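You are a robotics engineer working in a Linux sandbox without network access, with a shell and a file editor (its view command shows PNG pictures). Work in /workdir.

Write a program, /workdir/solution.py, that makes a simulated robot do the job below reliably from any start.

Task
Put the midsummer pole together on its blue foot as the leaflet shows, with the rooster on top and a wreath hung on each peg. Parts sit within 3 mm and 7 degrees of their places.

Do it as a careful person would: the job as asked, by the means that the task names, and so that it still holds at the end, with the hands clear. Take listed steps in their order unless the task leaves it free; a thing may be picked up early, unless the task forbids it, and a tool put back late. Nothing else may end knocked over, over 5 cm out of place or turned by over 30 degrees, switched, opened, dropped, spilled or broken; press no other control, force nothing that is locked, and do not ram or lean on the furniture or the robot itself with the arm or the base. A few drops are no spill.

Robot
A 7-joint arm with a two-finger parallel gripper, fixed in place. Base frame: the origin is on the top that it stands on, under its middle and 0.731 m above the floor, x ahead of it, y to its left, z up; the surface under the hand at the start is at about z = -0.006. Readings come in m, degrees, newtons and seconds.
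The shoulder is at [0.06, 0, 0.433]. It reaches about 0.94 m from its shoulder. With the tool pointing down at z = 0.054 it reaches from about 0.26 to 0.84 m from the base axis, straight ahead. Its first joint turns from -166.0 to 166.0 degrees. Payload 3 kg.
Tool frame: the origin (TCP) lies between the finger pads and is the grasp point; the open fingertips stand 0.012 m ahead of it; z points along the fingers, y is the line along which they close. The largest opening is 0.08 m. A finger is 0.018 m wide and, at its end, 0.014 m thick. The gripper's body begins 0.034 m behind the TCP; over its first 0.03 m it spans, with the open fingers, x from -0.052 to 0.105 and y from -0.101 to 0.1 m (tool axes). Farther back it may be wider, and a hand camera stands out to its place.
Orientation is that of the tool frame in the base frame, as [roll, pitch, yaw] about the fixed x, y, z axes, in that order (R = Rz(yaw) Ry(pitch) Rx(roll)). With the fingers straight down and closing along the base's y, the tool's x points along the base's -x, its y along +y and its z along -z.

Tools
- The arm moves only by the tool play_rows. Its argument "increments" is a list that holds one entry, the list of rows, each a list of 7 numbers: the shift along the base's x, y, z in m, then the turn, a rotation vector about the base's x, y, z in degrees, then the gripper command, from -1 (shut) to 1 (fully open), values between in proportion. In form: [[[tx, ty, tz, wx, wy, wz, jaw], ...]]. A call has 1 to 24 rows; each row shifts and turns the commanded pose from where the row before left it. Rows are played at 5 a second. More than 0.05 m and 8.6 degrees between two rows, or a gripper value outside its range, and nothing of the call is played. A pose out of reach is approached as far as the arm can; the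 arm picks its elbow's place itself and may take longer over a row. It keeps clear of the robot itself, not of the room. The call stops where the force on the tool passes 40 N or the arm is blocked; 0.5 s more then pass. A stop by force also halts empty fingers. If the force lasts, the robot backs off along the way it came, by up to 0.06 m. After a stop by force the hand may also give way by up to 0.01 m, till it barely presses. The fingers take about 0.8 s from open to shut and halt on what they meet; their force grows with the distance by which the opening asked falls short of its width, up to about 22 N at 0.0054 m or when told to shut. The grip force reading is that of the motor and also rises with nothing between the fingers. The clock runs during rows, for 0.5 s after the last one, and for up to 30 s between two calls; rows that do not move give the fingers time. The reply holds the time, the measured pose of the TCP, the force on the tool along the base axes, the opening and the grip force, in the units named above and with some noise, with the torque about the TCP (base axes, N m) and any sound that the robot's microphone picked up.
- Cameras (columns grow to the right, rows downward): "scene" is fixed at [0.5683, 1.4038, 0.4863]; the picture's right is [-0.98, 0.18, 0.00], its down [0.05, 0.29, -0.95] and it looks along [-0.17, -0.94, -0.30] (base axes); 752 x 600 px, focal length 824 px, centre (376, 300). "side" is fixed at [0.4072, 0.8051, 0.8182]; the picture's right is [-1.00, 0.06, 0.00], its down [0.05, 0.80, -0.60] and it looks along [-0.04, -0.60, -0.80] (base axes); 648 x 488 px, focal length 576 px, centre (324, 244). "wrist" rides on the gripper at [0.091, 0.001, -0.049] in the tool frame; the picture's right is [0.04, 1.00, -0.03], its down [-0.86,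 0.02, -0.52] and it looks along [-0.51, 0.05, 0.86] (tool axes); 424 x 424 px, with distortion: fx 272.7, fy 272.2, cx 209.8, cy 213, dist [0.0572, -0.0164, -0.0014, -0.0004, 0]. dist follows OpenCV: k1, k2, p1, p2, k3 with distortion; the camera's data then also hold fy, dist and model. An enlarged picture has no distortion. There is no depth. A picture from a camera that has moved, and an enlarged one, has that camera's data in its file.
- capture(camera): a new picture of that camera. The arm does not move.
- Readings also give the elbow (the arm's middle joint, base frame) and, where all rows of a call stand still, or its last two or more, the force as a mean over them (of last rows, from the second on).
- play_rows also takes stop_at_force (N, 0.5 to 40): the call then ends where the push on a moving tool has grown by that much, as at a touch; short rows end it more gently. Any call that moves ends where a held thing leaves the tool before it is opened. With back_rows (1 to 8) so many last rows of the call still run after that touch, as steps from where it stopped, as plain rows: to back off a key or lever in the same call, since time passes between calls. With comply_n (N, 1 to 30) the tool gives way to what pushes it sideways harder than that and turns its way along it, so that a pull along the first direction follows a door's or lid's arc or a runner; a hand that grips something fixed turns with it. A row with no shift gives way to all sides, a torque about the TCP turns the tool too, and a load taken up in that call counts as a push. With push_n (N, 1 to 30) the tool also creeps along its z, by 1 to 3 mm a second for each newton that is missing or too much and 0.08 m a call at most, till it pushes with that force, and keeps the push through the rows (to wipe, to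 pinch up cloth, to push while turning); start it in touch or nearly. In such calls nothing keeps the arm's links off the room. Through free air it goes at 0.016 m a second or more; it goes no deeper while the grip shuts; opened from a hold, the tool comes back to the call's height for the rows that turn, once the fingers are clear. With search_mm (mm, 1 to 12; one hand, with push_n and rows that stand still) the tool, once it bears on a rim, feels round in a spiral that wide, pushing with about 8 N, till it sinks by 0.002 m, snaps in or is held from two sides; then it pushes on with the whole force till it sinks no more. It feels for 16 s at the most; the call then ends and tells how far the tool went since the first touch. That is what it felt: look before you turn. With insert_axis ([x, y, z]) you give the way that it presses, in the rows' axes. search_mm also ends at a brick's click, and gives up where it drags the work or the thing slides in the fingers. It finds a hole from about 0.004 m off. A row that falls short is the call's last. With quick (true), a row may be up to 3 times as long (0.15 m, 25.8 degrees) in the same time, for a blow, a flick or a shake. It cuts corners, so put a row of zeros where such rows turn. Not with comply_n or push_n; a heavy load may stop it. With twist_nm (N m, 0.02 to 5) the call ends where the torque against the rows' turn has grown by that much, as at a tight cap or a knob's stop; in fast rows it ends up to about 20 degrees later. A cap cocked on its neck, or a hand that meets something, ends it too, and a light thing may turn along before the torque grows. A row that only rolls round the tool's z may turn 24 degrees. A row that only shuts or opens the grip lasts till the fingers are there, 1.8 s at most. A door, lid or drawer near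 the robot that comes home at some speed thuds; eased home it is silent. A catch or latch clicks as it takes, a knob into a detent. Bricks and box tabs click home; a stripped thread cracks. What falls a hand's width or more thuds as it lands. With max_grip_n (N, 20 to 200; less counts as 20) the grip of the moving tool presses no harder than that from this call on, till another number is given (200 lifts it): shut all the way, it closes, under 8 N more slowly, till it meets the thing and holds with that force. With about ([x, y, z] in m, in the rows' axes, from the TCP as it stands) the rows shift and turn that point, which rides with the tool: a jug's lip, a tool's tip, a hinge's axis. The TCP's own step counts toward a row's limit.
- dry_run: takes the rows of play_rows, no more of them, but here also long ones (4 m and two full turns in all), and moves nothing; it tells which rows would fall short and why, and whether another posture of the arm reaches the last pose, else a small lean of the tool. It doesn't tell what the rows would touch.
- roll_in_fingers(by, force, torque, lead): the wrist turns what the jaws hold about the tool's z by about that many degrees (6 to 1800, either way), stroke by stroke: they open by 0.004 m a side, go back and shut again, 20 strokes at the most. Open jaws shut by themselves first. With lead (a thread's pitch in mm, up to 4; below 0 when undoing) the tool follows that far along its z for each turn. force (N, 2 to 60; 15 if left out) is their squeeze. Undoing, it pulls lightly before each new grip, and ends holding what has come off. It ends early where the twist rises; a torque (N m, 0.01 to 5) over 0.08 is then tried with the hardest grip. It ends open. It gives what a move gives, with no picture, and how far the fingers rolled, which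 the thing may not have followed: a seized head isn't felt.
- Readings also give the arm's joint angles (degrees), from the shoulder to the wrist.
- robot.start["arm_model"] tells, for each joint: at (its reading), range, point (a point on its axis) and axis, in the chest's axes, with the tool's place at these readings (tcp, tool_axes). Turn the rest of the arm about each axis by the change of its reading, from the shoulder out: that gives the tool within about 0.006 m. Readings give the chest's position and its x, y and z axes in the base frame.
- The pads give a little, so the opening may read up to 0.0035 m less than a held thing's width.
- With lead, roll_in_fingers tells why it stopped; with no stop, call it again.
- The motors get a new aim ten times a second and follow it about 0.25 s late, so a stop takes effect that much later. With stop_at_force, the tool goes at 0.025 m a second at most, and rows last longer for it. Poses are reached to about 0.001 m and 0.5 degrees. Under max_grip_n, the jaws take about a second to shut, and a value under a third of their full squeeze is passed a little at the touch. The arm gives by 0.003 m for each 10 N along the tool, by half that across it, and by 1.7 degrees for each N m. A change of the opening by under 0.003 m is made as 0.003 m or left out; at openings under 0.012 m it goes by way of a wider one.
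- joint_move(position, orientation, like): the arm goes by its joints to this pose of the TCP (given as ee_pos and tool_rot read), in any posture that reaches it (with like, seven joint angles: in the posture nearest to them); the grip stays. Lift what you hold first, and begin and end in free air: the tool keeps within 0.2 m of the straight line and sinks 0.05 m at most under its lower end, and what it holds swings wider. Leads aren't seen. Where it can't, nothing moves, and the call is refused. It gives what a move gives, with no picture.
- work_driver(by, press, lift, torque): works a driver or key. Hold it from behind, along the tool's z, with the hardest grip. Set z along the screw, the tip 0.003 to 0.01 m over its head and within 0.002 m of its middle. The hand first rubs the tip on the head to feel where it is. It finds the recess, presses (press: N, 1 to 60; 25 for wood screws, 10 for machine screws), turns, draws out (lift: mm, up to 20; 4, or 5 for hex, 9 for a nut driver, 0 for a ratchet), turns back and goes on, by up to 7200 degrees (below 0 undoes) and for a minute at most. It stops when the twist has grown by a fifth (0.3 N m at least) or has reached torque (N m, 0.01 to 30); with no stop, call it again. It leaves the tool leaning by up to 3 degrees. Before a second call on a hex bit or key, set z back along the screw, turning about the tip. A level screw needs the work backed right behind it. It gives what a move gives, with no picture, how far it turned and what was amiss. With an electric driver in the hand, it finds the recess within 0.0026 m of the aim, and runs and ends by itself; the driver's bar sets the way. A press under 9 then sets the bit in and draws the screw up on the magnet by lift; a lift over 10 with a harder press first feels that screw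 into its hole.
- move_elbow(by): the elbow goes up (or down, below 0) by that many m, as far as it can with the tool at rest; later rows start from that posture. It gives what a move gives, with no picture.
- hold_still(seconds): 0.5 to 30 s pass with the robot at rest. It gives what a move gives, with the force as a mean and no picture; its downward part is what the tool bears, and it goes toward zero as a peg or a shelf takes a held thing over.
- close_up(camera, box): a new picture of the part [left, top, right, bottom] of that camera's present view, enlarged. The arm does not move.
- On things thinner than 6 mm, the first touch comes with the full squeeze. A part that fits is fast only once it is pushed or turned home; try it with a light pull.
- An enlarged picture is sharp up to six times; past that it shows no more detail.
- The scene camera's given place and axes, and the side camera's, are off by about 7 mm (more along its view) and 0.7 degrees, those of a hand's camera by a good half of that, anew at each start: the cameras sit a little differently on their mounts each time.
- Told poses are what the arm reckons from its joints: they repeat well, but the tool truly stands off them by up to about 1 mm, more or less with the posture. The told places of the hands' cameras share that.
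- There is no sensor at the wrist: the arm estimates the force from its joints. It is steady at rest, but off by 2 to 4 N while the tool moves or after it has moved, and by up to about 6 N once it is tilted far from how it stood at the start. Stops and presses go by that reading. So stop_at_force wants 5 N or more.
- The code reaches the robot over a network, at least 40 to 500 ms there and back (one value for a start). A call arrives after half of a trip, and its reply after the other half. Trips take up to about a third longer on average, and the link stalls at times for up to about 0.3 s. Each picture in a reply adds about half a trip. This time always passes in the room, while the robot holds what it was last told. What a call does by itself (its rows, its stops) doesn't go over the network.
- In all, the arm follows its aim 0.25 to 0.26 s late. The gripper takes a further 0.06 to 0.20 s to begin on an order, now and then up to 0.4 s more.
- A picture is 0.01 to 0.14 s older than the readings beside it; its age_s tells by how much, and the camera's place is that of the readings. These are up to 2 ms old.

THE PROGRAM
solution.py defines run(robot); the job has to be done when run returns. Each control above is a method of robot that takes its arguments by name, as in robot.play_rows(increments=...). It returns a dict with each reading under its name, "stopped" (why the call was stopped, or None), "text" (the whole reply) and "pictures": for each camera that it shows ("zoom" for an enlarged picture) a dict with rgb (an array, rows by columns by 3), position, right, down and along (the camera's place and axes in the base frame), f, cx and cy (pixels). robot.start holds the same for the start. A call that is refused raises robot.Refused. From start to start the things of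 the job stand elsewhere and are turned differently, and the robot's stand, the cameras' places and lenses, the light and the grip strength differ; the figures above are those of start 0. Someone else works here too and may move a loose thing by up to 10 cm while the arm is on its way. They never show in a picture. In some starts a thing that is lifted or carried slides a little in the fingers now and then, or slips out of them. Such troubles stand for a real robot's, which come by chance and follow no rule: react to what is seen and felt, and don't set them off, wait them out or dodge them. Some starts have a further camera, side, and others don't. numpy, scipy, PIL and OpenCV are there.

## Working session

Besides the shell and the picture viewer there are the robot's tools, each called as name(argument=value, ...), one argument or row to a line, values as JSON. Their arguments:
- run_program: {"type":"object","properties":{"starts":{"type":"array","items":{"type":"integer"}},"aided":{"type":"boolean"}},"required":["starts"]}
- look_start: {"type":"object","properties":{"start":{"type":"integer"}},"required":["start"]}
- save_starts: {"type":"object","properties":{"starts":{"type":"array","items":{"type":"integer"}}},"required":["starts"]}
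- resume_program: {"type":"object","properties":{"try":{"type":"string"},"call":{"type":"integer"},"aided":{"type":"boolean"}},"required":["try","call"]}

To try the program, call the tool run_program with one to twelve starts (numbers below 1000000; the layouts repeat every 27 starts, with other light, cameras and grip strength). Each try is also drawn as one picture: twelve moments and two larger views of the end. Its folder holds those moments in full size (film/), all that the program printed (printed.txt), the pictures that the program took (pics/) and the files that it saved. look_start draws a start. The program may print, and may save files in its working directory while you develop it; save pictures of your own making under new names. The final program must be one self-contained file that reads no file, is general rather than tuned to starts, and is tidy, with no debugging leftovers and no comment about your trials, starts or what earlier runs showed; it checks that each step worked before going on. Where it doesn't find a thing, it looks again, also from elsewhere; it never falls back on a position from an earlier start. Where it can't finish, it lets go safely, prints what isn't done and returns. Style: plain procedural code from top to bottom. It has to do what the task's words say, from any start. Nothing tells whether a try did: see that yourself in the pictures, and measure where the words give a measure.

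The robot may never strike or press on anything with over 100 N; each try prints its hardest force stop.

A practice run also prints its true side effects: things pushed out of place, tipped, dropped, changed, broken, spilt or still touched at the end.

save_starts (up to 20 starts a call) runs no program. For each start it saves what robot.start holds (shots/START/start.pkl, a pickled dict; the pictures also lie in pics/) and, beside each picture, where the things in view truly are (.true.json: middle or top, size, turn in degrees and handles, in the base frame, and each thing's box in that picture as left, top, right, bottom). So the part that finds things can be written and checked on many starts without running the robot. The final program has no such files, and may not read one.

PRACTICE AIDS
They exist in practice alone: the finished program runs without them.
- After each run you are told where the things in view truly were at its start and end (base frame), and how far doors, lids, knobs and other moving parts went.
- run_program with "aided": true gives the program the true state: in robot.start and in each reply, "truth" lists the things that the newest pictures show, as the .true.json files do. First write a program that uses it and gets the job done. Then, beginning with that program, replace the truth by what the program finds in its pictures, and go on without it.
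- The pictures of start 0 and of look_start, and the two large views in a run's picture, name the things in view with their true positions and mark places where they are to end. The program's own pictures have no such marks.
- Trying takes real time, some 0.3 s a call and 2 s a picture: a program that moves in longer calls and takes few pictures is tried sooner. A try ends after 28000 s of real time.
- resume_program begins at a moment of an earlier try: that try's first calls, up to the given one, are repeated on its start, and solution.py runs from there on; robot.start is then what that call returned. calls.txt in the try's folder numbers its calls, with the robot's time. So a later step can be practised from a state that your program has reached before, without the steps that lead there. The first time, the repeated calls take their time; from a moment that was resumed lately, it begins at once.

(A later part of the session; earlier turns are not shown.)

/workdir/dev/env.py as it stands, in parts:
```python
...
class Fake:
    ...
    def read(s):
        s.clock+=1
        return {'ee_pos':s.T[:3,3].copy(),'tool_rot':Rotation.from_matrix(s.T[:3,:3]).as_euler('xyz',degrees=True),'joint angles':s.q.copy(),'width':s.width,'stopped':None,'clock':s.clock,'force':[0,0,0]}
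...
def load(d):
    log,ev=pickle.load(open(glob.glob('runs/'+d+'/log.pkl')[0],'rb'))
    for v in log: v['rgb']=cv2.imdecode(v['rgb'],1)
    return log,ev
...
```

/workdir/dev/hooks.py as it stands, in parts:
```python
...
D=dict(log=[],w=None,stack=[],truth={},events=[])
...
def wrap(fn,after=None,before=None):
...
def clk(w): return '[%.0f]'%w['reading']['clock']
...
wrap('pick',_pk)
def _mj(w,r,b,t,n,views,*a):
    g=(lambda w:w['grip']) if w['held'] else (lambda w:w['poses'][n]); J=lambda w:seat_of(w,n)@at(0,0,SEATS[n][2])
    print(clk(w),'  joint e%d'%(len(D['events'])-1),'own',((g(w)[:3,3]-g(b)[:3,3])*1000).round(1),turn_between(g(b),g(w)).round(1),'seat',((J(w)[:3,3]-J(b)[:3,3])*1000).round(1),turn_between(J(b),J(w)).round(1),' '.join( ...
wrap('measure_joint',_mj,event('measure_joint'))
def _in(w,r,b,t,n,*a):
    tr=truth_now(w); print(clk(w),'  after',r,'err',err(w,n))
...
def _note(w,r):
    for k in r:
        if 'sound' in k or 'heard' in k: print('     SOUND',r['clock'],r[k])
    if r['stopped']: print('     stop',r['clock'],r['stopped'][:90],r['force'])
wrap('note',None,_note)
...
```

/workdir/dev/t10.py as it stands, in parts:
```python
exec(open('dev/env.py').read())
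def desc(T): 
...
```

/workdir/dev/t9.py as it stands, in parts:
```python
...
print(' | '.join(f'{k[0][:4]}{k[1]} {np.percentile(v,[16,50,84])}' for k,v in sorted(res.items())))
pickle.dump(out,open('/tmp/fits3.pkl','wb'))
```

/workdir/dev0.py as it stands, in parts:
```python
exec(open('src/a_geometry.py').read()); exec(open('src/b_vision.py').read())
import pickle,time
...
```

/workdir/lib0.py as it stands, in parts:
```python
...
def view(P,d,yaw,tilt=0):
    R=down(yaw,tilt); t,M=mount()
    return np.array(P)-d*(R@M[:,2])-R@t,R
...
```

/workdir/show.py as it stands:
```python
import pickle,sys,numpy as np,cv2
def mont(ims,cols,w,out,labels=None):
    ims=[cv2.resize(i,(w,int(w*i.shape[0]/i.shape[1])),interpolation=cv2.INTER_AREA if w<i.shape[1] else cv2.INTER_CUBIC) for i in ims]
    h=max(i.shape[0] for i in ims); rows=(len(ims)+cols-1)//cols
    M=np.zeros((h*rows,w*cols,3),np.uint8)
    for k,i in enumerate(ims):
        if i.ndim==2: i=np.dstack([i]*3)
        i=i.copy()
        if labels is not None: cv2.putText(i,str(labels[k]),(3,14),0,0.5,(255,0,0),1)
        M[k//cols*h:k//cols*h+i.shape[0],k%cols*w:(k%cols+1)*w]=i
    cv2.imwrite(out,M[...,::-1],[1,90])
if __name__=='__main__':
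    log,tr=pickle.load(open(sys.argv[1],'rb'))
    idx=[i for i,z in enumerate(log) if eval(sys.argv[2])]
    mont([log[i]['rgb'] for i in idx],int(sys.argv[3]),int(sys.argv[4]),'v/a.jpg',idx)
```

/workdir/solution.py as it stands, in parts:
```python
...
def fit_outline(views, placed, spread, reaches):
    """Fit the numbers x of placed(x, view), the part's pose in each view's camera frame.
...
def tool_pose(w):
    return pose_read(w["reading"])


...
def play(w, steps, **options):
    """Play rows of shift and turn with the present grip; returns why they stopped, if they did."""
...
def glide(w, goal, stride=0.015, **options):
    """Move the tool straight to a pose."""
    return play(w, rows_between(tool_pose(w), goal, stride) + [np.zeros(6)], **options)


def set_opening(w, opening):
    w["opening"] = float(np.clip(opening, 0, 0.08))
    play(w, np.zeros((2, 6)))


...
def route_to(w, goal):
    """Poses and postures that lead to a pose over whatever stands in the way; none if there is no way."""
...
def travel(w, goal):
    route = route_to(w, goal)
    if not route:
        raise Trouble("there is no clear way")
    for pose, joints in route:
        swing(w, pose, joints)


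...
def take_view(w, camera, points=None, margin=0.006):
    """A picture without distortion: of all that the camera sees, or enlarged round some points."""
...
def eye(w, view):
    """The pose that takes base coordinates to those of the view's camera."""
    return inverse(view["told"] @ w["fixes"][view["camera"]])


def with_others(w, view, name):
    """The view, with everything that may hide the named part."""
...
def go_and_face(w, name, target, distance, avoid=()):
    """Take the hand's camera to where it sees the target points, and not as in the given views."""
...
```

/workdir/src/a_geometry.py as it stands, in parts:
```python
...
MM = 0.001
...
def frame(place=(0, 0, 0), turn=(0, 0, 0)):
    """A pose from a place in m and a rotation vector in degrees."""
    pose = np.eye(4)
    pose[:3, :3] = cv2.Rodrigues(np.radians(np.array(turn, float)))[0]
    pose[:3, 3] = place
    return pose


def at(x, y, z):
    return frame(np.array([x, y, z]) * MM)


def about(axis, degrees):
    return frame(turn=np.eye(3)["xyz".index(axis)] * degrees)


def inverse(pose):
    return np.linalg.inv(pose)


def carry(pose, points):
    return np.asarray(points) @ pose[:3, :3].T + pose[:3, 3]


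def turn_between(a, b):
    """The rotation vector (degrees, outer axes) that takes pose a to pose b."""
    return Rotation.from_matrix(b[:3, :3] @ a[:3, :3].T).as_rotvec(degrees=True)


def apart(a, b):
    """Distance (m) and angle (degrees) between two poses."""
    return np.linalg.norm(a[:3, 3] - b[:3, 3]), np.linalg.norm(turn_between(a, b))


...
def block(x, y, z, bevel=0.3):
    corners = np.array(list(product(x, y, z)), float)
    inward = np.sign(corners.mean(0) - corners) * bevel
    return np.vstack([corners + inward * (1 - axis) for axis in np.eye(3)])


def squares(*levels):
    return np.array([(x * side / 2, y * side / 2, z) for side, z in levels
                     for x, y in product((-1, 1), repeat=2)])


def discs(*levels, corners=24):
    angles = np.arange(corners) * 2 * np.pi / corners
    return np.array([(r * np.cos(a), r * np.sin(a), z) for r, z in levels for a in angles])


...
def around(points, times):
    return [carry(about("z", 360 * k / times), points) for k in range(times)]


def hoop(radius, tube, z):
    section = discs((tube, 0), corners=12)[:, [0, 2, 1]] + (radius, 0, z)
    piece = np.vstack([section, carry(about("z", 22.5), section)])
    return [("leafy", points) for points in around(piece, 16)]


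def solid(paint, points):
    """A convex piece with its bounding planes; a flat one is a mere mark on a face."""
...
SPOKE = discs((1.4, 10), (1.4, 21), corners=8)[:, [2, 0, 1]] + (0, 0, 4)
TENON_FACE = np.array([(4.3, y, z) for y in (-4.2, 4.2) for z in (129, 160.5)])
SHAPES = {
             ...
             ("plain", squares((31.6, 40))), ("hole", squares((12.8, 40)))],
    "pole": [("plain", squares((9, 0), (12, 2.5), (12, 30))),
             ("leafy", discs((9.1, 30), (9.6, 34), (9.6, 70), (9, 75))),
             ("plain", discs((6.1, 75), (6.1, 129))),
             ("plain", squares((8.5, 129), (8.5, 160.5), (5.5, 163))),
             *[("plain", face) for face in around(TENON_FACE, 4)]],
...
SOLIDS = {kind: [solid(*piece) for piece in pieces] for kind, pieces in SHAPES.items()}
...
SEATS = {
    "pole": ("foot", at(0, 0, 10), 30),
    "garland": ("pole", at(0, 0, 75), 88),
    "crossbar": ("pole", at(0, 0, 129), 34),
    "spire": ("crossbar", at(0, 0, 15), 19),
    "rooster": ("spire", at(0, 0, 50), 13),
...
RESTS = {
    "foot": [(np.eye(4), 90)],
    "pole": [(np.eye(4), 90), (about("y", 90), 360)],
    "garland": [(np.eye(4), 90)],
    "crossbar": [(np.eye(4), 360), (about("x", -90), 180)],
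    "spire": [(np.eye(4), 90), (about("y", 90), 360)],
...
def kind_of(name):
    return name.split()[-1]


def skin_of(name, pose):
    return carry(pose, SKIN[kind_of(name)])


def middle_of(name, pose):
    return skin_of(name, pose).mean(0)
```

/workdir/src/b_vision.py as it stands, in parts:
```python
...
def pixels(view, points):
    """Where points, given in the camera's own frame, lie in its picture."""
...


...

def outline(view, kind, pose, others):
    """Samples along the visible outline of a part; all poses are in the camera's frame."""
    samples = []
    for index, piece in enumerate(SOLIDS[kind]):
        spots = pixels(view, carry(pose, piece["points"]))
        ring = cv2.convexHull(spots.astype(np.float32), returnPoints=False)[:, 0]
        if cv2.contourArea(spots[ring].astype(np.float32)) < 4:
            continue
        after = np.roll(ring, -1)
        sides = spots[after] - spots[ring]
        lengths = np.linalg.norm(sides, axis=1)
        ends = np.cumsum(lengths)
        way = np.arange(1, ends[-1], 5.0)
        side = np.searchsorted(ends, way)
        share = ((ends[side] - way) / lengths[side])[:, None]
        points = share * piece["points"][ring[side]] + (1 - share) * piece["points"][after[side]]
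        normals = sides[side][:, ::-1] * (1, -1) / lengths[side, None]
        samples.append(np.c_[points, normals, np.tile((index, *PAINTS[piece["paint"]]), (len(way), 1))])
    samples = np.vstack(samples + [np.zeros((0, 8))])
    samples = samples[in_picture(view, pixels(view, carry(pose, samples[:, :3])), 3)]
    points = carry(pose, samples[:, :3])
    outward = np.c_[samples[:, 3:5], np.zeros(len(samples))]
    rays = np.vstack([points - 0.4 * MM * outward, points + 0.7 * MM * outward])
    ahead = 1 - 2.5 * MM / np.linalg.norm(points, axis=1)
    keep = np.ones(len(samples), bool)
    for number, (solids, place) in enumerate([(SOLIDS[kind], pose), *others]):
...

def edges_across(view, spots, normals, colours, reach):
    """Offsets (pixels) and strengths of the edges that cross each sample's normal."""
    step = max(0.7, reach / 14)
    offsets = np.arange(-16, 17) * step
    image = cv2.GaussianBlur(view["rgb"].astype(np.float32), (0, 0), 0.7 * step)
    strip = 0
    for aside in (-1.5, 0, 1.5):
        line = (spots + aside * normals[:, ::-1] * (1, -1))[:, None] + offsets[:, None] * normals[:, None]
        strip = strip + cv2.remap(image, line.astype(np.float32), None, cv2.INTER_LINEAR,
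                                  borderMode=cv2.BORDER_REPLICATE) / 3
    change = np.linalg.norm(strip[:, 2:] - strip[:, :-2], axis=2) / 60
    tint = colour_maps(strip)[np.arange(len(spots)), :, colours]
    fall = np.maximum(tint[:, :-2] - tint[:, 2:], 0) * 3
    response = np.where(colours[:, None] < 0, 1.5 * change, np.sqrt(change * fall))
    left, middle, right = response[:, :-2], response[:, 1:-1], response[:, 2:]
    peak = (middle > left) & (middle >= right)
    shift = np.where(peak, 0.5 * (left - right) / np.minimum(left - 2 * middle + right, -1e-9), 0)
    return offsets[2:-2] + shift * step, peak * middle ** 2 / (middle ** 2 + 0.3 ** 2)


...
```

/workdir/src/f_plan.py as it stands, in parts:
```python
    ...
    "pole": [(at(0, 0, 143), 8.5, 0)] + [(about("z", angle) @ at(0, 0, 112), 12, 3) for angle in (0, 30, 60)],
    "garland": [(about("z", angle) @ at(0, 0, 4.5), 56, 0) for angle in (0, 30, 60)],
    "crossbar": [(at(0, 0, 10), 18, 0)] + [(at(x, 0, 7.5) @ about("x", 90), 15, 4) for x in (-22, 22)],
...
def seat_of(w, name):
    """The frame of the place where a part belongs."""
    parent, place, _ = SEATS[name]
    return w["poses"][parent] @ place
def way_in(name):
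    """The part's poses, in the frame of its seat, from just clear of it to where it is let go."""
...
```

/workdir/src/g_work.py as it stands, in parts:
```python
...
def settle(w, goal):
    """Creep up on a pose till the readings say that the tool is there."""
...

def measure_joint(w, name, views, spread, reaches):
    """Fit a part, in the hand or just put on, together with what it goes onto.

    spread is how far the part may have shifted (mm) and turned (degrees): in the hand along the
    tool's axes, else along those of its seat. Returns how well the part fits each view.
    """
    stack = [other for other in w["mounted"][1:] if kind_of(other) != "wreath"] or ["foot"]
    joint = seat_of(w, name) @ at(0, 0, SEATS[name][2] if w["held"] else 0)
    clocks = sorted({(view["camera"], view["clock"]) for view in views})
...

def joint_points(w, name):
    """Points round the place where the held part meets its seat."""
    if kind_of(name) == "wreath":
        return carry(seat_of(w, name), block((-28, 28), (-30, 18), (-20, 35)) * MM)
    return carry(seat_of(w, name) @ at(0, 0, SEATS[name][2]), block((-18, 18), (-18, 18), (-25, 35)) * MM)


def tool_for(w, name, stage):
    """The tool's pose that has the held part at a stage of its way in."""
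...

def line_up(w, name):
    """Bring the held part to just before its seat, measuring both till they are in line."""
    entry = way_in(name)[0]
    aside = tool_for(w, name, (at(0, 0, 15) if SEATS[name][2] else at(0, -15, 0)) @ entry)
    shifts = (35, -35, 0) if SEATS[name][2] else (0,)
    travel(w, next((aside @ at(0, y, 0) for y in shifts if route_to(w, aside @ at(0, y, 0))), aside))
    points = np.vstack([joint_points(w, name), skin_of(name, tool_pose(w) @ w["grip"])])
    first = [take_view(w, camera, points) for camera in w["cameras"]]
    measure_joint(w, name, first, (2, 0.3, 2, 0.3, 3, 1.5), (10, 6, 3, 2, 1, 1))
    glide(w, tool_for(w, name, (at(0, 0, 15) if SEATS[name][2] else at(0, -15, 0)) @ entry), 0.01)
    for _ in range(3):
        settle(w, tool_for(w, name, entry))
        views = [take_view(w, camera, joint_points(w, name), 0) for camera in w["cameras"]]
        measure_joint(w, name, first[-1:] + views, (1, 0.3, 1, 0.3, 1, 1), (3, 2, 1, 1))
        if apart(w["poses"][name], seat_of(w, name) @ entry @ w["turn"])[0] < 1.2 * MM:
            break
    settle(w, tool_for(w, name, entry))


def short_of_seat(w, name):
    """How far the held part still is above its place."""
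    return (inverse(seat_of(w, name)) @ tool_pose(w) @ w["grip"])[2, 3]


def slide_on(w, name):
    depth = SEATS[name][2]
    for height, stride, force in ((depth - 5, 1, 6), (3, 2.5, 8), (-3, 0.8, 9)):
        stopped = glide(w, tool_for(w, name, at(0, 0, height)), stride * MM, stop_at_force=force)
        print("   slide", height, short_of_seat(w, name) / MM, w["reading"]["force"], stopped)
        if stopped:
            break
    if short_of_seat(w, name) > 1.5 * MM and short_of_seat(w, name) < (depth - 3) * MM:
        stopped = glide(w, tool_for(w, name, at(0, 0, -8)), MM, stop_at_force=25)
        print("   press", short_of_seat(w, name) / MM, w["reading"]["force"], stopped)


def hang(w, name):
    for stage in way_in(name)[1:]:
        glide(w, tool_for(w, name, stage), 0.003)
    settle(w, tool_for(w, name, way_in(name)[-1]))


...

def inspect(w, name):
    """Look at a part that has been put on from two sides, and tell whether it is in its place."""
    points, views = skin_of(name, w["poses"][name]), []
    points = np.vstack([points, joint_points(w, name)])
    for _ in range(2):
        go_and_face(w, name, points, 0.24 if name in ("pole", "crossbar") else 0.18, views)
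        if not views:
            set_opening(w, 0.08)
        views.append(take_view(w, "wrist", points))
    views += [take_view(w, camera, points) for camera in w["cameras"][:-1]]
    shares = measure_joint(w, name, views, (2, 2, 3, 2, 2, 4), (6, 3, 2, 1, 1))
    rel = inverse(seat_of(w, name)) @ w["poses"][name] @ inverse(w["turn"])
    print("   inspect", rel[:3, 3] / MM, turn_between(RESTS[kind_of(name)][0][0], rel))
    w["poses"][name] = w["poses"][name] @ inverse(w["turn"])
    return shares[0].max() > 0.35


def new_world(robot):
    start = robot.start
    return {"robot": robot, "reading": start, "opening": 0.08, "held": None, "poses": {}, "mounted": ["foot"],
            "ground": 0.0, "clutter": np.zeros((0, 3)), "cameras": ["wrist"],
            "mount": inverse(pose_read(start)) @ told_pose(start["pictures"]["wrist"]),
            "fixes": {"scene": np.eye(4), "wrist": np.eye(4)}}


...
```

View /workdir/v/a.jpg

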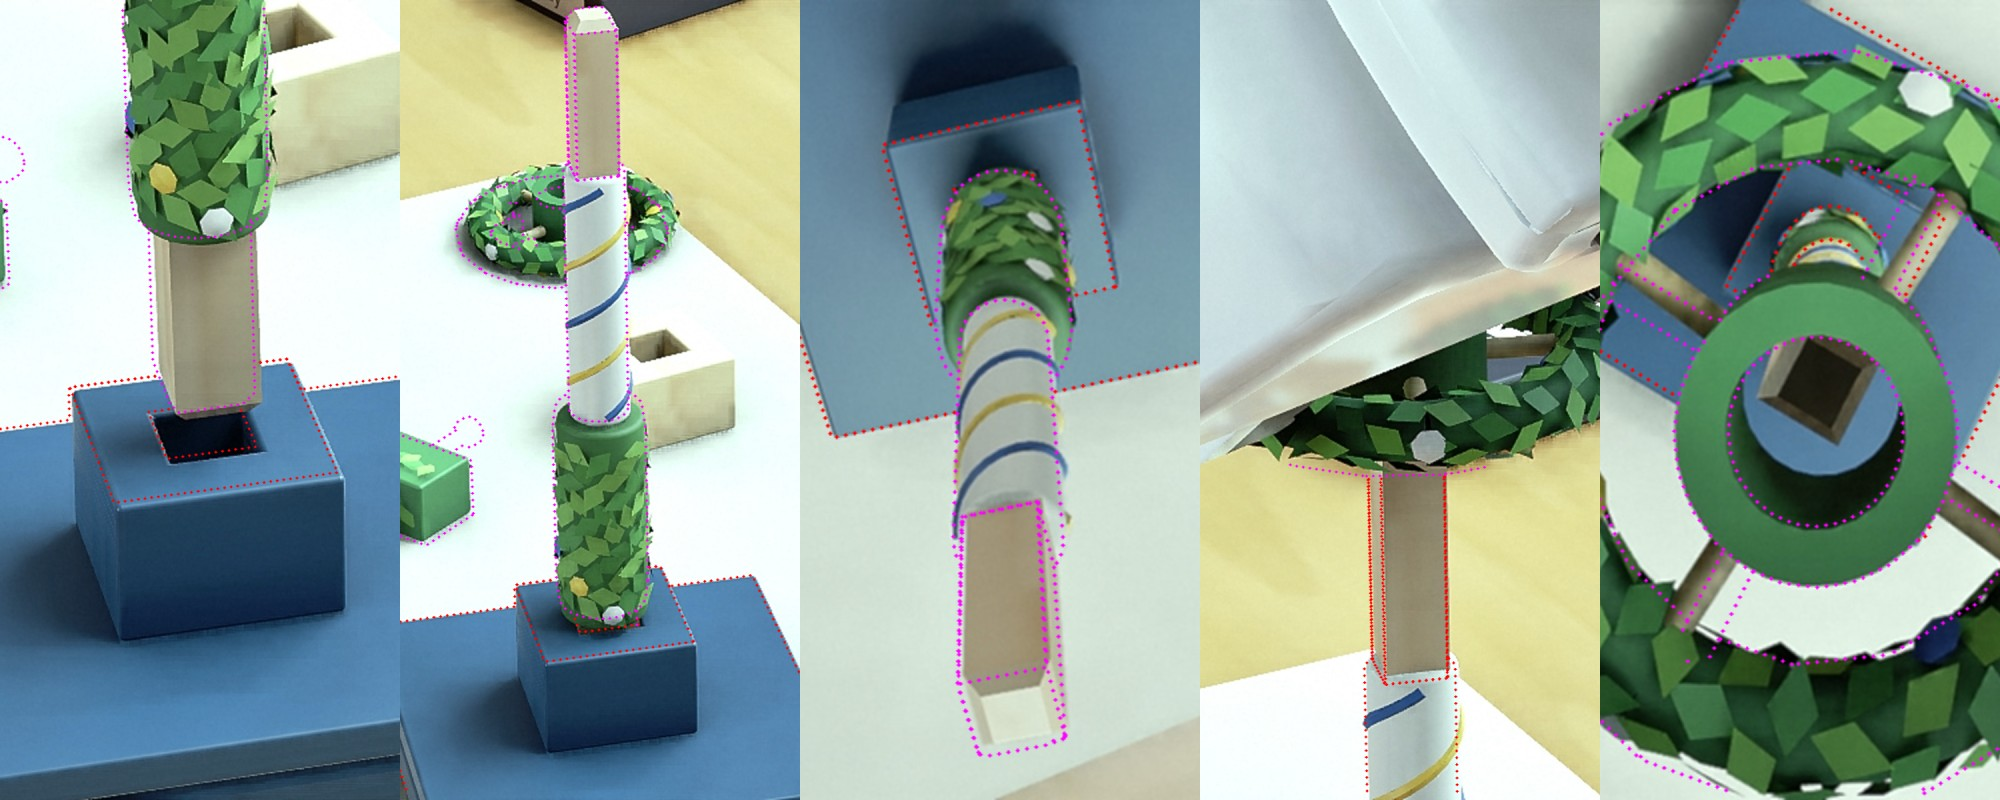

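```bash
cd /workdir && python3 - <<'E'
p='src/a_geometry.py'; s=open(p).read()
s=s.replace('for z in (129, 160.5)','for z in (130, 160.5)').replace('(12, 2.5), (12, 30)','(12, 2.5), (12, 28)').replace('(9.1, 30), (9.6, 34)','(9, 28), (9.6, 33)').replace('(6.1, 129)','(6.1, 130)').replace('(8.5, 129)','(8.5, 130)')
s=s.replace('at(0, 0, 10), 30)','at(0, 0, 12), 28)').replace('at(0, 0, 129), 34)','at(0, 0, 130), 33)').replace('at(0, 0, 15), 19)','at(0, 0, 15), 18)')
open(p,'w').write(s)
p='src/f_plan.py'; s=open(p).read()
s=s.replace("at(0, 0, 4.5), 56, 0)","at(0, 0, 4.5), 55, 0)")
open(p,'w').write(s)
p='src/g_work.py'; s=open(p).read()
a=s.index('def measure_joint'); b=s.index('def joint_points')
s=s[:a]+'''def measure_joint(w, name, views, spread, reaches, earlier=()):
    """Fit a part, in the hand or just put on, together with the stack that it goes onto.

    spread is how far the part may have shifted (mm) and turned (degrees), in the hand along the
    tool's axes and else along those of its seat, and last how far it may have spun about its own
    axis. Earlier views count for the stack alone. Returns the new poses, and how well the part
    and the stack fit.
    """
    stack = [other for other in w["mounted"][1:] if kind_of(other) != "wreath"] or ["foot"]
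    joint = seat_of(w, name) @ at(0, 0, SEATS[name][2] if w["held"] else 0)
    seen = [*earlier, *views]
    entries = [{**with_others(w, view, other), "name": other, "eye": eye(w, view), "number": number}
               for other in [name] + stack for number, view in enumerate(seen) if other != name or number >= len(earlier)]
    relative = {other: inverse(joint) @ w["poses"][other] for other in [name] + stack}

    def pose_of(x, other, tool):
        moved, own = joint @ frame(x[:3] * MM, x[3:6]), frame(x[6:9] * MM, x[9:12])
        if other != name:
            return moved @ relative[other]
        return (tool @ own @ w["grip"] if w["held"] else moved @ own @ relative[name]) @ about("z", x[12])

    def placed(x, entry):
        pose = entry["eye"] @ pose_of(x, entry["name"], entry["tool"])
        pose[:2, 3] += x[13:].reshape(-1, 2)[entry["number"]] * MM
        return pose

    slack = [2 if view["camera"] == "scene" else 0.25 for view in seen[:-1]] + [0.01]
    lean = 0.1 if stack == ["foot"] or w["held"] else 0.4
    x, shares = fit_outline(entries, placed, [1, 1, 0.4, lean, lean, 1.5, *spread, *np.repeat(slack, 2)], reaches)
    poses = {other: pose_of(x, other, views[-1]["tool"]) for other in [name] + stack}
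    return poses, shares[:len(views)], shares[len(views):].reshape(len(stack), -1).max(0)


'''+s[b:]
a=s.index('def line_up'); b=s.index('def hang')
s=s[:a]+'''def line_up(w, name):
    """Bring the held part to just before its seat, measuring both till they are in line."""
    entry = way_in(name)[0]
    clear = (at(0, 0, 15) if SEATS[name][2] else at(0, -15, 0)) @ entry
    besides = [tool_for(w, name, clear) @ at(0, 0, y) for y in ((35, -35, 0) if SEATS[name][2] else (0,))]
    travel(w, next((tool for tool in besides if route_to(w, tool)), besides[-1]))
    points = np.vstack([joint_points(w, name), skin_of(name, tool_pose(w) @ w["grip"])])
    first, known = [take_view(w, camera, points) for camera in w["cameras"]], w["poses"]
    spin = 10 if name == "garland" else 2
    poses, _, _ = measure_joint(w, name, first, (2, 0.3, 2, 0.3, 3, 0.5, spin), (10, 6, 3, 2, 1, 1))
    w["poses"], w["grip"] = {**known, **poses}, inverse(first[-1]["tool"]) @ poses[name]
    glide(w, tool_for(w, name, clear), 0.01)
    for _ in range(3):
        settle(w, tool_for(w, name, entry))
        views = [take_view(w, camera, joint_points(w, name), 0) for camera in w["cameras"]]
        poses, _, _ = measure_joint(w, name, views, (0.7, 0.3, 0.7, 0.2, 0.5, 0.3, 1), (3, 2, 1, 1), first[-1:])
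        w["poses"], w["grip"] = {**known, **poses}, inverse(views[-1]["tool"]) @ poses[name]
        if apart(poses[name], seat_of(w, name) @ entry @ w["turn"])[0] < 1.2 * MM:
            break
    settle(w, tool_for(w, name, entry))


def short_of_seat(w, name):
    """How far (mm) the held part still is above its place."""
    return (inverse(seat_of(w, name)) @ tool_pose(w) @ w["grip"])[2, 3] / MM


def slide_on(w, name):
    """Lower the held part onto its seat; where it catches on an edge, ease it a little aside."""
    depth = SEATS[name][2]
    lip = [(58, 2.5), (52, 0.8)] if name == "garland" else []
    nudges = [about("z", angle)[:2, 0] * size for size in (0.7, 1.4) for angle in (0, 180, 90, 270)]
    nudge = (0, 0)
    for height, stride in [(depth - 4, 0.8), *lip, (3, 2.5), (-4, 0.8)]:
        while glide(w, tool_for(w, name, at(*nudge, height)), stride * MM, stop_at_force=6.5):
            print("   slide", height, short_of_seat(w, name))
            if short_of_seat(w, name) < 1.5 or not nudges:
                rows = [(0, 0, -MM, 0, 0, 0)] * 5 + [np.zeros(6)] * 3
                play(w, rows)
                print("   press", short_of_seat(w, name), w["reading"]["force"])
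                play(w, [(0, 0, 2.2 * MM, 0, 0, 0)] * 2)
                print("   eased", short_of_seat(w, name), w["reading"]["force"])
                return
            nudge = nudges.pop(0)
            glide(w, tool_for(w, name, at(*nudge, short_of_seat(w, name) + 1.5)), MM)


'''+s[b:]
a=s.index('def inspect'); b=s.index('def new_world')
s=s[:a]+'''def inspect(w, name):
    """Look at a part that has been put on from two sides, and tell whether it is in its place."""
    w["poses"][name] = seat_of(w, name) @ RESTS[kind_of(name)][0][0]
    points, views = np.vstack([skin_of(name, w["poses"][name]), joint_points(w, name)]), []
    for _ in range(2):
        go_and_face(w, name, points, 0.24 if name in ("pole", "crossbar", "garland") else 0.18, views)
        if not views:
            set_opening(w, 0.08)
        views.append(take_view(w, "wrist", points))
    views = [take_view(w, camera, points) for camera in w["cameras"][:-1]] + views
    poses, shares, _ = measure_joint(w, name, views, (2, 2, 3, 2, 2, 4, 0.1), (6, 3, 2, 1, 1))
    w["poses"].update(poses)
    rel = inverse(seat_of(w, name)) @ w["poses"][name]
    print("   inspect", rel[:3, 3] / MM, turn_between(RESTS[kind_of(name)][0][0], rel))
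    return shares.max() > 0.35


'''+s[b:]
open(p,'w').write(s)
p='dev/hooks.py'; s=open(p).read()
a=s.index('def _mj'); b=s.index("wrap('measure_joint'")
s=s[:a]+'''def _mj(w,r,b,t,n,views,*a):
    w2={**w,'poses':{**w['poses'],**r[0]}}; J=lambda w:seat_of(w,n)@at(0,0,SEATS[n][2])
    g0,g1=(w['grip'],inverse(views[-1]['tool'])@r[0][n]) if w['held'] else (w['poses'][n],r[0][n])
    print(clk(w),'  joint e%d'%(len(D['events'])-1),'own',((g1[:3,3]-g0[:3,3])*1000).round(1),turn_between(g0,g1).round(1),'seat',((J(w2)[:3,3]-J(b)[:3,3])*1000).round(1),turn_between(J(b),J(w2)).round(1),r[1],r[2])
'''+s[b:]
s=s.replace("r['stopped'][:90]","r['stopped'][:48]")
open(p,'w').write(s)
E
cat src/*.py dev/hooks.py > solution.py; python3 -c "import solution"
```

```text
(no output)
```

run_program(
  starts=[4],
  aided=true,
)

```text
start 4: the program ran to its end; ended at 507 s after 330 calls; force stops 0; side effects: wj wreath a is still touched; picture: runs/012_start4/film.png
truly, at the start (base frame, m): pole foot middle [0.045, -0.454, 0.016], turned -110.0 degrees; leafy pole middle [0.138, -0.329, 0.078], turned -90.0 degrees; spoked garland middle [0.173, -0.233, 0.003], turned -171.0 degrees; leafy crossbar middle [0.031, -0.273, 0.004], turned -71.0 degrees; pole spire middle [0.077, -0.727, 0.028], turned 128.0 degrees; gilt rooster middle [0.14, -0.677, 0.017], turned 82.0 degrees; flower wreath middle [0.006, -0.606, 0.022], turned 85.0 degrees; flower wreath middle [0.017, -0.692, 0.022], turned 89.0 degrees; midsummer pole board middle [0.07, -0.463, 0.003], turned -95.0 degrees; midsummer pole leaflet middle [0.387, -0.537, 0.123], turned -93.0 degrees
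truly, at the end (base frame, m): pole foot middle [0.045, -0.454, 0.016], turned -110.0 degrees; leafy pole middle [0.045, -0.455, 0.09], turned -110.0 degrees; spoked garland middle [0.045, -0.454, 0.09], turned -104.0 degrees; leafy crossbar middle [0.066, -0.411, 0.004], turned 161.0 degrees; pole spire middle [0.045, -0.455, 0.183], turned 70.0 degrees; gilt rooster middle [0.045, -0.456, 0.222], turned 150.0 degrees; flower wreath middle [0.007, -0.606, 0.073], turned 84.0 degrees; flower wreath middle [0.017, -0.693, 0.022], turned 89.0 degrees; midsummer pole board middle [0.07, -0.463, 0.003], turned -95.0 degrees; in tray middle [0.116, -0.931, 0.013], turned -95.0 degrees; midsummer pole leaflet middle [0.387, -0.537, 0.123], turned -93.0 degrees
truly, parts that move: disc player play key slides from 0 (shut) to 2 (open) mm: -0 at the start, -0 to -0 on the way, -0 at the end; disc player lid turns from 0 (shut) to 75 (open) degrees: -0 at the start, -0 to -0 on the way, -0 at the end
 own [-1.  -0.7  0.4] [-0.   0.1 -0.9] seat [-3.4 -0.3  0.4] [-0. -0.  1.] [0.93 0.79] [0.72 0.25]
[363]   joint e28 own [0.4 0.1 0.3] [0.1 0.2 0.1] seat [1.6 0.7 0.1] [-0.  -0.1 -0.7] [0.94 0.95] [0.35 0.73 0.7 ]
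[367]   joint e29 own [0.1 0.1 0.1] [-0. -0.  0.] seat [-0.   0.3 -0.3] [ 0.  -0.1  2.7] [0.93 0.96] [0.37 0.7  0.69]
[391]   joint e30 own [ 0.3  3.4 -4.3] [ 1.7 -1.2 -0.1] seat [ 0.3  3.1 -1.5] [-1.7 -0.4  1. ] [0.81 0.87 0.8 ] [0.69 0.64 0.9 ]
   inspect [ 0.44 -0.99 -2.81] [-3.49 -0.48 -1.05]
[391]   after True err [-0.1 -0.4  1.5] [ 0.1  0.  -0.5]
      true in foot frame: foo[-0. -0. -1.]90 pol[-0. -0. 12.]89 gar[-0. -1. 86.]95 cro[ -5. -37.  -1.]1 spi[ -0.  -2. 155.]-90
[399] locate rooster [-0.6 -0.2  0.6] [-0.   0.  -0.4] [0.85 0.62] cpu 1
[399]   plan 2.7 h164 t0 h250 t0 [ 0. -0. 28.] cpu 1
[406]   again [-1.4 -0.   1.2] [-0.   0.  -0.4] [0.85 0.61 0.84]
[412]   again [-1.4 -0.3  0.9] [ 0.  -0.  -0.4] [0.85 0.62 0.84 0.75]
[421]   picked, width 11.9 [-0.5 -0.3  0.7] [-0.  -0.1 -0.3]
[424]   joint e34 own [-3.2 -0.9  1.7] [-0.   0.3  1.3] seat [-3.6  5.9 -0.1] [ 0.1  0.  -7.4] [0.64 0.72] [0.54 0.23]
[431]   joint e35 own [ 2.7  0.4 -0.9] [-0.1  0.6 -0.9] seat [ 1.1 -4.9  1.8] [ 0.4 -0.1  2.7] [0.15 0.79] [0.24 0.1  0.71]
[436]   joint e36 own [ 1.3  0.2 -1.8] [ 0.2 -0.8 -0.7] seat [ 1.6 -0.9 -1.9] [-0.1  0.1 -1.9] [0.67 0.78] [0.12 0.63 0.66]
[440]   joint e37 own [-0.7 -0.1  0.7] [ 0.1 -0.8  0.3] seat [ 0.4 -0.3 -0.6] [-0.1  0.  -2.2] [0.68 0.79] [0.11 0.59 0.64]
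     stop 452.3 stopped in row 9: the force on the tool changed  [-1.7, -0.6, 2.7]
   slide -4 -0.07207081922417508
   press -0.5586069569437739 [-1.1, 0.3, 12.0]
   eased -0.5694721556302809 [-2.7, 0.7, 2.8]
[467]   joint e38 own [ 0.5 -0.4 -0.2] [-0.7 -0.5 -0.3] seat [ 0.7  0.2 -0.9] [-0.4 -0.3  9.6] [0.49 0.78 0.63] [0.77 0.85 0.78]
   inspect [0.01 0.57 0.69] [ 0.18  0.33 -9.94]
[467]   after True err [0.4 0.6 1. ] [-0.2 -0.4 -0.6]
      true in foot frame: foo[-0. -0. -1.]90 pol[-1.  1. 12.]90 gar[-0. -1. 86.]96 cro[ -5. -37.  -1.]1 spi[ -1.  -1. 155.]-89 roo[ -0.  -0. 204.]-9
[478] locate first wreath [-0.   0.8  2.3] [ 1.7 -0.5 -1.1] [0.74 0.67] cpu 1
[478]   plan 6.5 h179 t2 h241 t59 [-21.44   9.75   0.  ] cpu 7
[492]   again [-0.1  1.3  2.9] [ 2.9 -0.7 -1.2] [0.74 0.67 0.75]
[498]   again [-0.1  1.4  2.8] [ 4.7 -0.9 -1.2] [0.74 0.66 0.77 0.75]
[506]   picked, width 8.9 [-0.5  0.8  2.1] [ 4.6 -1.1 -0.2]
there is no clear way
there is no clear way
there is no clear way
```

```bash
cd /workdir && sed -n '8,80p' runs/012_start4/printed.txt | grep -v again | cut -c1-190
```

```text
[96]   picked, width 8.4 [-0.5  0.7  1.4] [-0.  -0.1  0.3]
[98]   joint e6 own [ 0.6  1.3 -0.7] [-0.6  0.4 -0.9] seat [-0.1  0.1  0.3] [ 0.2 -0.   0.2] [0.64 0.33] [0.84 0.78]
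[105]   joint e7 own [-3.2 -1.3  0.5] [ 0.4 -0.8  0.4] seat [-0.6 -0.3  0.3] [ 0.2 -0.1 -0.1] [0.86 0.86] [0.8  0.77 0.87]
[110]   joint e8 own [-0.2 -0.  -0.1] [0.  0.  0.1] seat [0.1 0.  0.1] [ 0.1 -0.   0. ] [0.84 0.87] [0.8  0.8  0.87]
[114]   joint e9 own [ 0.1  0.  -0. ] [-0.  0.  0.] seat [-0.   0.1  0. ] [ 0. -0.  0.] [0.85 0.87] [0.79 0.8  0.87]
     stop 127.2 stopped in row 7: the force on the tool changed  [-0.2, -0.1, 1.3]
   slide -4 1.2331674386392988
   press 0.9361371068632718 [-0.7, 1.4, 10.9]
   eased 0.7269201319181906 [-1.6, 0.1, -0.7]
[142]   joint e10 own [0.2 0.  1.2] [-0.4  0.2 -0.3] seat [ 0.1 -0.2 -0.4] [-0.  -0.  -0.1] [0.84 0.78 0.86] [0.83 0.89 0.81]
   inspect [ 0.07 -0.2   1.59] [ 0.4  -0.06 -0.21]
[142]   after True err [-0.5 -0.   2. ] [ 0.2 -0.   0.1]
      true in foot frame: foo[-0. -0. -1.]90 pol[-0. -0. 12.]89
[148] locate garland [ 0.1 -0.6  1.1] [ 0.   0.  -0.9] [0.69 0.68] cpu 1
[148]   plan 7.6 h102 t45 h191 t45 [-1.24  2.14 15.46] cpu 0
[172]   picked, width 53.5 [-2.9 -2.6  1.2] [0.1 0.1 4.8]
[177]   joint e14 own [ 3.5 -0.5  1. ] [-3.8 -2.3  4.2] seat [-1.6  0.1 -1.8] [0.  0.1 1.2] [0.84 0.71] [0.87 0.54]
[181]   joint e15 own [-1.2 -0.2  0.8] [ 0.1  0.6 -0.1] seat [ 0.3 -1.6  0.3] [-0.1 -0.1 -0.5] [0.81 0.76] [0.65 0.92 0.7 ]
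[186]   joint e16 own [-0.1 -0.   0.1] [0.  0.4 0.1] seat [-0.1  0.1  0.1] [-0.  -0.1 -0. ] [0.84 0.77] [0.63 0.93 0.8 ]
     stop 206.4 stopped in row 7: the force on the tool changed  [-1.6, -0.2, 3.6]
   slide -4 0.6415765532001312
   press 0.24117667917212746 [0.0, 0.3, 14.9]
   eased 0.4304097789925194 [-0.1, -2.1, 4.5]
[224]   joint e17 own [0.8 1.1 0.2] [ 0.4 -0.4 -0.7] seat [1.2 1.5 0.1] [ 0.  -0.1  0.3] [0.74 0.72 0.71] [0.78 0.78 0.83]
   inspect [0.3  0.58 0.09] [-0.43  0.16 -0.94]
[224]   after True err [-0.  -0.5  1.2] [ 0.5 -0.4 -0.9]
      true in foot frame: foo[-0. -0. -1.]90 pol[-0. -0. 12.]90 gar[ 0. -1. 86.]90
[234] locate crossbar [0.3 0.  0.7] [ 0.1  0.1 -0.5] [0.66 0.82] cpu 1
[234]   plan 0.1 h202 t0 h72 t0 [ 0.  0. 14.] cpu 0
[255]   picked, width 17.8 [-0.6 -0.   1.7] [ 0.1 -0.1 -0.4]
[262]   joint e21 own [ 0.  -0.5  0.3] [-0.  -0.2  0.2] seat [ 4.7 -2.1 -0.2] [0.1 0.1 1.1] [0.83 0.86] [0.45 0.13]
[268]   joint e22 own [ 0.6 -0.  -0.2] [ 0.  -0.   0.1] seat [-0.   0.8 -0.2] [  0.    0.1 -12. ] [0.91 0.81] [0.14 0.73 0.  ]
     stop 276.6 stopped in row 13: the force on the tool changed [-1.0, 0.9, 0.0]
   slide 29 33.61539146933692
     stop 280.1 stopped in row 7: the force on the tool changed  [-0.9, -0.2, 0.4]
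   slide 29 33.70748501062473
     stop 283.8 stopped in row 6: the force on the tool changed  [-1.6, 0.8, 0.6]
   slide 29 33.51447681100746
     stop 287.1 stopped in row 6: the force on the tool changed  [-1.0, 0.2, 1.1]
   slide 29 33.614848100956145
     stop 290.7 stopped in row 6: the force on the tool changed  [-1.4, 0.2, 1.1]
   slide 29 33.71023840688114
     stop 294.1 stopped in row 6: the force on the tool changed  [-2.0, 0.7, 0.8]
   slide 29 33.50869290162981
     stop 298.0 stopped in row 6: the force on the tool changed  [-1.8, 0.0, 0.5]
   slide 29 33.814929020742376
     stop 301.8 stopped in row 7: the force on the tool changed  [-3.5, 0.6, -0.1]
   slide 29 33.51483589736421
     stop 305.9 stopped in row 8: the force on the tool changed  [-3.1, -0.7, 0.9]
   slide 29 33.60607599536247
   press 33.40713091434156 [-2.2, 0.0, 9.6]
   eased 33.505630107872896 [-2.7, -0.1, 1.5]
[321]   joint e23 own [-3.1 -3.4  3.4] [-1.5  1.6  6.5] seat [-1.3 -0.8  0.2] [ 1.4  1.  -0.8] [0.02 0.09 0.04] [0.71 0.62 0.63]
   inspect [-0.57  3.45  3.23] [2.94 0.85 7.32]
[321]   after False err [ -9.8   1.1 -19.3] [-1.4  1.6  3.7]
      true in foot frame: foo[-1.  1. -1.]90 pol[-2.  0. 12.]90 gar[-1. -1. 86.]96 cro[-13.  -0. 165.]-7
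[330] locate spire [-0.1  0.4  0.4] [ 0.1 -0.1 -0.7] [0.81 0.79] cpu 1
[330]   plan 0.1 h305 t0 h247 t1 [ 0.  0. 40.] cpu 0
[352]   picked, width 11.9 [-0.   0.3  1.4] [ 0.4  0.3 -0.8]
[356]   joint e27 own [-1.  -0.7  0.4] [-0.   0.1 -0.9] seat [-3.4 -0.3  0.4] [-0. -0.  1.] [0.93 0.79] [0.72 0.25]
[363]   joint e28 own [0.4 0.1 0.3] [0.1 0.2 0.1] seat [1.6 0.7 0.1] [-0.  -0.1 -0.7] [0.94 0.95] [0.35 0.73 0.7 ]
[367]   joint e29 own [0.1 0.1 0.1] [-0. -0.  0.] seat [-0.   0.3 -0.3] [ 0.  -0.1  2.7] [0.93 0.96] [0.37 0.7  0.69]
[391]   joint e30 own [ 0.3  3.4 -4.3] [ 1.7 -1.2 -0.1] seat [ 0.3  3.1 -1.5] [-1.7 -0.4  1. ] [0.81 0.87 0.8 ] [0.69 0.64 0.9 ]
   inspect [ 0.44 -0.99 -2.81] [-3.49 -0.48 -1.05]
[391]   after True err [-0.1 -0.4  1.5] [ 0.1  0.  -0.5]
      true in foot frame: foo[-0. -0. -1.]90 pol[-0. -0. 12.]89 gar[-0. -1. 86.]95 cro[ -5. -37.  -1.]1 spi[ -0.  -2. 155.]-90
[399] locate rooster [-0.6 -0.2  0.6] [-0.   0.  -0.4] [0.85 0.62] cpu 1
```

View /workdir/runs/012_start4/film.png

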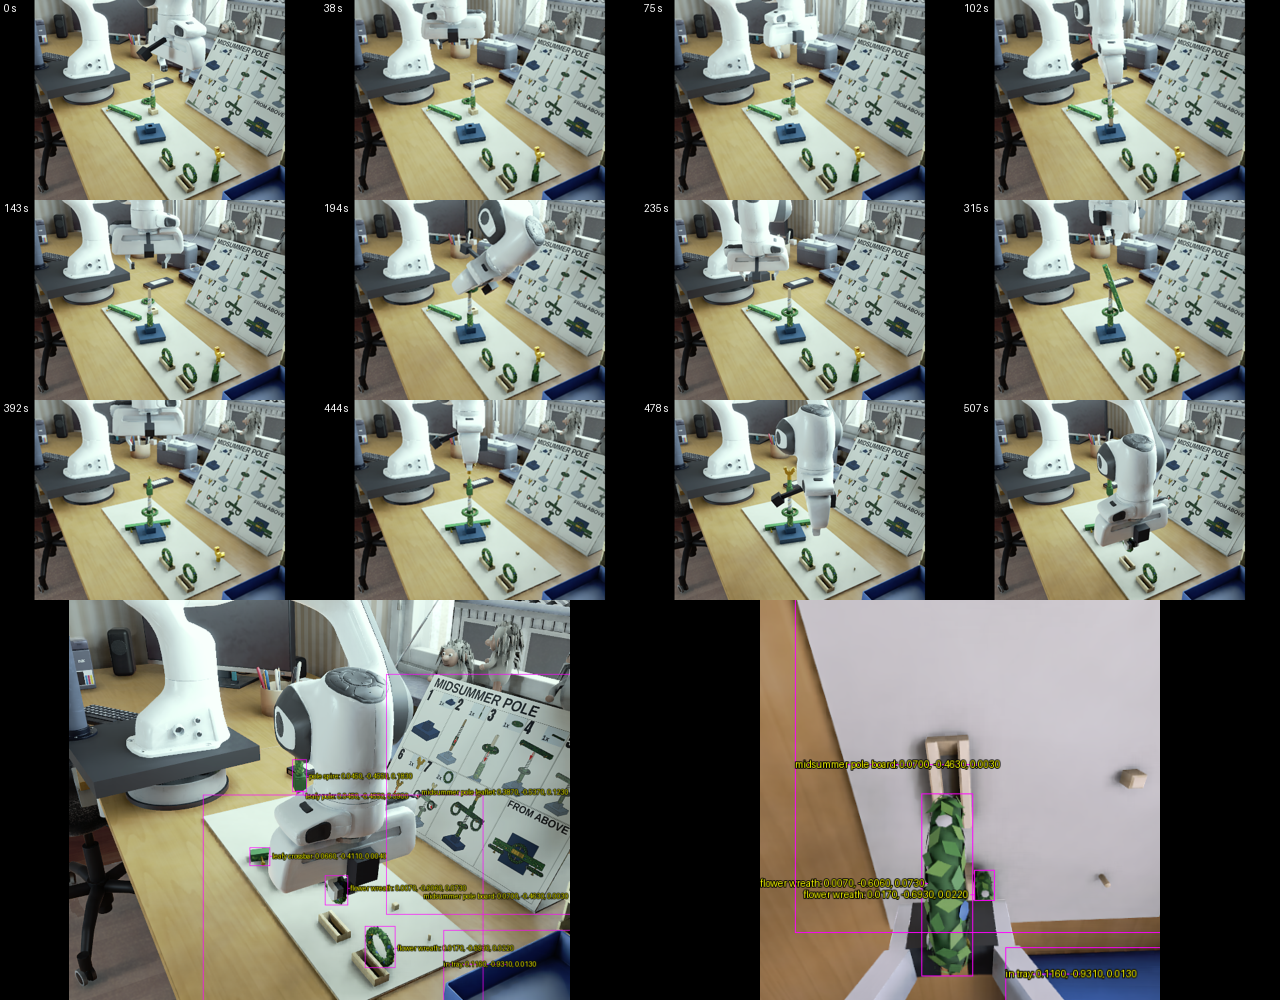

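```bash
cd /workdir && cat > dev/shape.py <<'E'
exec(open('dev/env.py').read())
src=open('src/b_vision.py').read(); a=src.index('def outline'); b=src.index('def edges_across')
exec(src[a:b].replace('def outline','def outline2').replace('(len(way), 1))])','(len(way), 1)), ring[side], after[side], share])').replace('(0, 8)','(0, 11)'))
def build(k,p):
    if k=='foot': return [block((-p['h'],p['h']),(-p['h'],p['h']),(0,p['z']),0.4),block((-p['b'],p['b']),(-p['b'],p['b']),(17,40)),squares((p['f'],40)),squares((p['hole'],40))]
    if k=='pole':
        F=np.array([(p['t']/2+.05,y,z) for y in (.05-p['t']/2,p['t']/2-.05) for z in (p['lip'],p['cz'])])
        return [squares((p['tip'],0),(p['s'],p['c']),(p['s'],p['z1'])),discs((p['r0'],p['z1']),(p['r'],33),(p['r'],70),(p['r1'],p['z2'])),discs((p['w'],p['z2']),(p['w'],p['lip'])),squares((p['t'],p['lip']),(p['t'],p['cz']),(p['top'],163)),*around(F,4)]
    if k=='garland': return [q for _,q in hoop(p['R'],p['r'],p['z'])]+[discs((p['hub'],0),(p['hub'],14)),discs((p['hole'],14)),*around(discs((p['sr'],10),(p['sr'],21),corners=8)[:,[2,0,1]]+(0,0,p['sz']),4)]
    if k=='crossbar': return [block((-p['l'],p['l']),(-p['w'],p['w']),(0,p['h'])),squares((p['hole'],p['h'])),squares((p['hole'],0))]+[q[:,[0,2,1]]+(x,0,p['pz']) for q in (discs((p['r'],-9),(p['r'],p['y0'])),discs((p['hr'],p['y0']),(p['hr'],p['y1']))) for x in(-p['px'],p['px'])]
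    if k=='spire': return [block((-p['h'],p['h']),(-p['h'],p['h']),(0,p['z'])),discs((p['r'],p['z']),(p['r'],45)),discs((p['r1'],45),(p['r1'],p['top']-1),(p['r1']-1,p['top'])),discs((p['pr'],p['top']),(p['pr'],p['pz']),(p['pt'],63))]
    if k=='wreath': return [q for _,q in hoop(p['R'],p['r'],0)]
P=dict(foot=dict(h=43,z=18,b=16,f=31.6,hole=12.8),pole=dict(tip=9,s=12,c=2.5,z1=28,r0=9,r=9.6,r1=9,z2=75,w=6.1,lip=130,t=8.5,cz=160.5,top=5.5),
 garland=dict(R=24,r=4.6,z=4.2,hub=10.5,hole=6.5,sr=1.4,sz=4),crossbar=dict(l=82,w=9,h=15,hole=9.2,pz=7.5,px=64,r=2,y0=-28.5,y1=-31,hr=3.5),
 spire=dict(h=9,z=23,r=6.3,r1=6,top=50,pr=2,pz=61,pt=0.8),wreath=dict(R=22.2,r=4.8))
data=[e for F,vs in pickle.load(open('/tmp/fits3.pkl','rb')).values() for e in vs]
log,ev=load('012_*')
for fn,w,a,tr in ev:
    if fn=='measure_joint':
        for i in a[1]:
            for n in w['mounted']+[a[0]]:
                if n=='crossbar' and n!=w['held']: continue
                v=with_others(w,log[i],n); data.append((v,eye(w,v)@(v['tool']@w['grip'] if n==w['held'] else w['poses'][n])))
for k,p in P.items():
    D=[[v,Q] for v,Q in data if v['kind']==k]; p0=dict(p)
    for it in range(3):
        SOLIDS[k]=[solid(s['paint'],q) for s,q in zip(SOLIDS[k],build(k,p))]
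        dS=[[(q-q0)*MM/0.01 for q,q0 in zip(build(k,{**p,key:p[key]+0.01}),build(k,p))] for key in p]
        H=np.eye(len(p)); g=-np.array([p[q]-p0[q] for q in p]); used=0
        for e in D:
            v,Q=e; c=frame(middle_of(k,Q))
            pl=lambda x,v: c@frame(x[:3]*MM,x[3:])@inverse(c)@Q
            sp=np.array([2,2,3 if v['camera']=='scene' else 0.7,.4,.4,.4])
            x,sh=fit_outline([v],pl,sp,(3,2,1))
            if sh[0]<0.6: continue
            used+=1; Q1=pl(x,v); S=outline2(v,k,Q1,v['others']); pts=S[:,:3]; N=S[:,3:5]; px=pixels(v,carry(Q1,pts)); sc=v['f']*MM/np.median(carry(Q1,pts)[:,2])
            o,st=edges_across(v,px,N,S[:,6].astype(int),1.5*sc); noise=np.hypot(0.5,S[:,7]*sc)
            vo=st*np.exp(-.5*(o/np.hypot((1.0,.6,.4)[it]*sc,noise)[:,None])**2); b=np.arange(len(o)),vo.argmax(1); W=vo[b]/noise**2*min(1,60/len(o))
            J=[((pixels(v,carry(pl(x+d*sp,v),pts))-px)*N).sum(1)/0.01 for d in 0.01*np.eye(6)]
            for d in dS:
                mv=np.array([d[int(s[5])][int(s[8])]*s[10]+d[int(s[5])][int(s[9])]*(1-s[10]) for s in S])
                J.append(((pixels(v,carry(Q1,pts+0.01*mv))-px)*N).sum(1)/0.01)
            J=np.array(J).T; A=J.T@(J*W[:,None]); r=J.T@(W*o[b]); A[:6,:6]+=np.eye(6); r[:6]-=x/sp
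            K=A[6:,:6]@np.linalg.inv(A[:6,:6]); H+=A[6:,6:]-K@A[:6,6:]; g+=r[6:]-K@r[:6]
        st=np.linalg.solve(H,g)
        for q,s in zip(p,st): p[q]+=s
    print(k,used,' '.join('%s %.2f±%.2f'%(q,p[q],s) for q,s in zip(p,np.sqrt(np.diag(np.linalg.inv(H))))))
E
python3 - < dev/shape.py
```

```text
foot 57 h 42.90±0.02 z 18.06±0.08 b 15.98±0.07 f 31.73±0.02 hole 12.74±0.03
pole 39 tip 9.38±0.77 s 12.01±0.05 c 0.85±0.28 z1 28.63±0.29 r0 8.92±0.13 r 9.56±0.04 r1 8.63±0.17 z2 75.17±0.21 w 6.19±0.02 lip 129.81±0.16 t 8.51±0.02 cz 161.04±0.15 top 5.88±0.29
garland 26 R 23.81±0.03 r 4.54±0.02 z 4.65±0.08 hub 10.57±0.02 hole 6.71±0.02 sr 1.45±0.03 sz 4.78±0.10
crossbar 18 l 82.31±0.08 w 9.06±0.02 h 14.56±0.06 hole 9.11±0.07 pz 7.34±0.10 px 64.40±0.06 r 1.81±0.03 y0 -28.57±0.10 y1 -30.88±0.07 hr 3.52±0.05
spire 25 h 8.98±0.01 z 22.70±0.07 r 6.61±0.04 r1 6.15±0.02 top 50.26±0.09 pr 1.93±0.02 pz 61.62±0.17 pt 1.14±0.11
wreath 24 R 22.10±0.04 r 4.97±0.02
```

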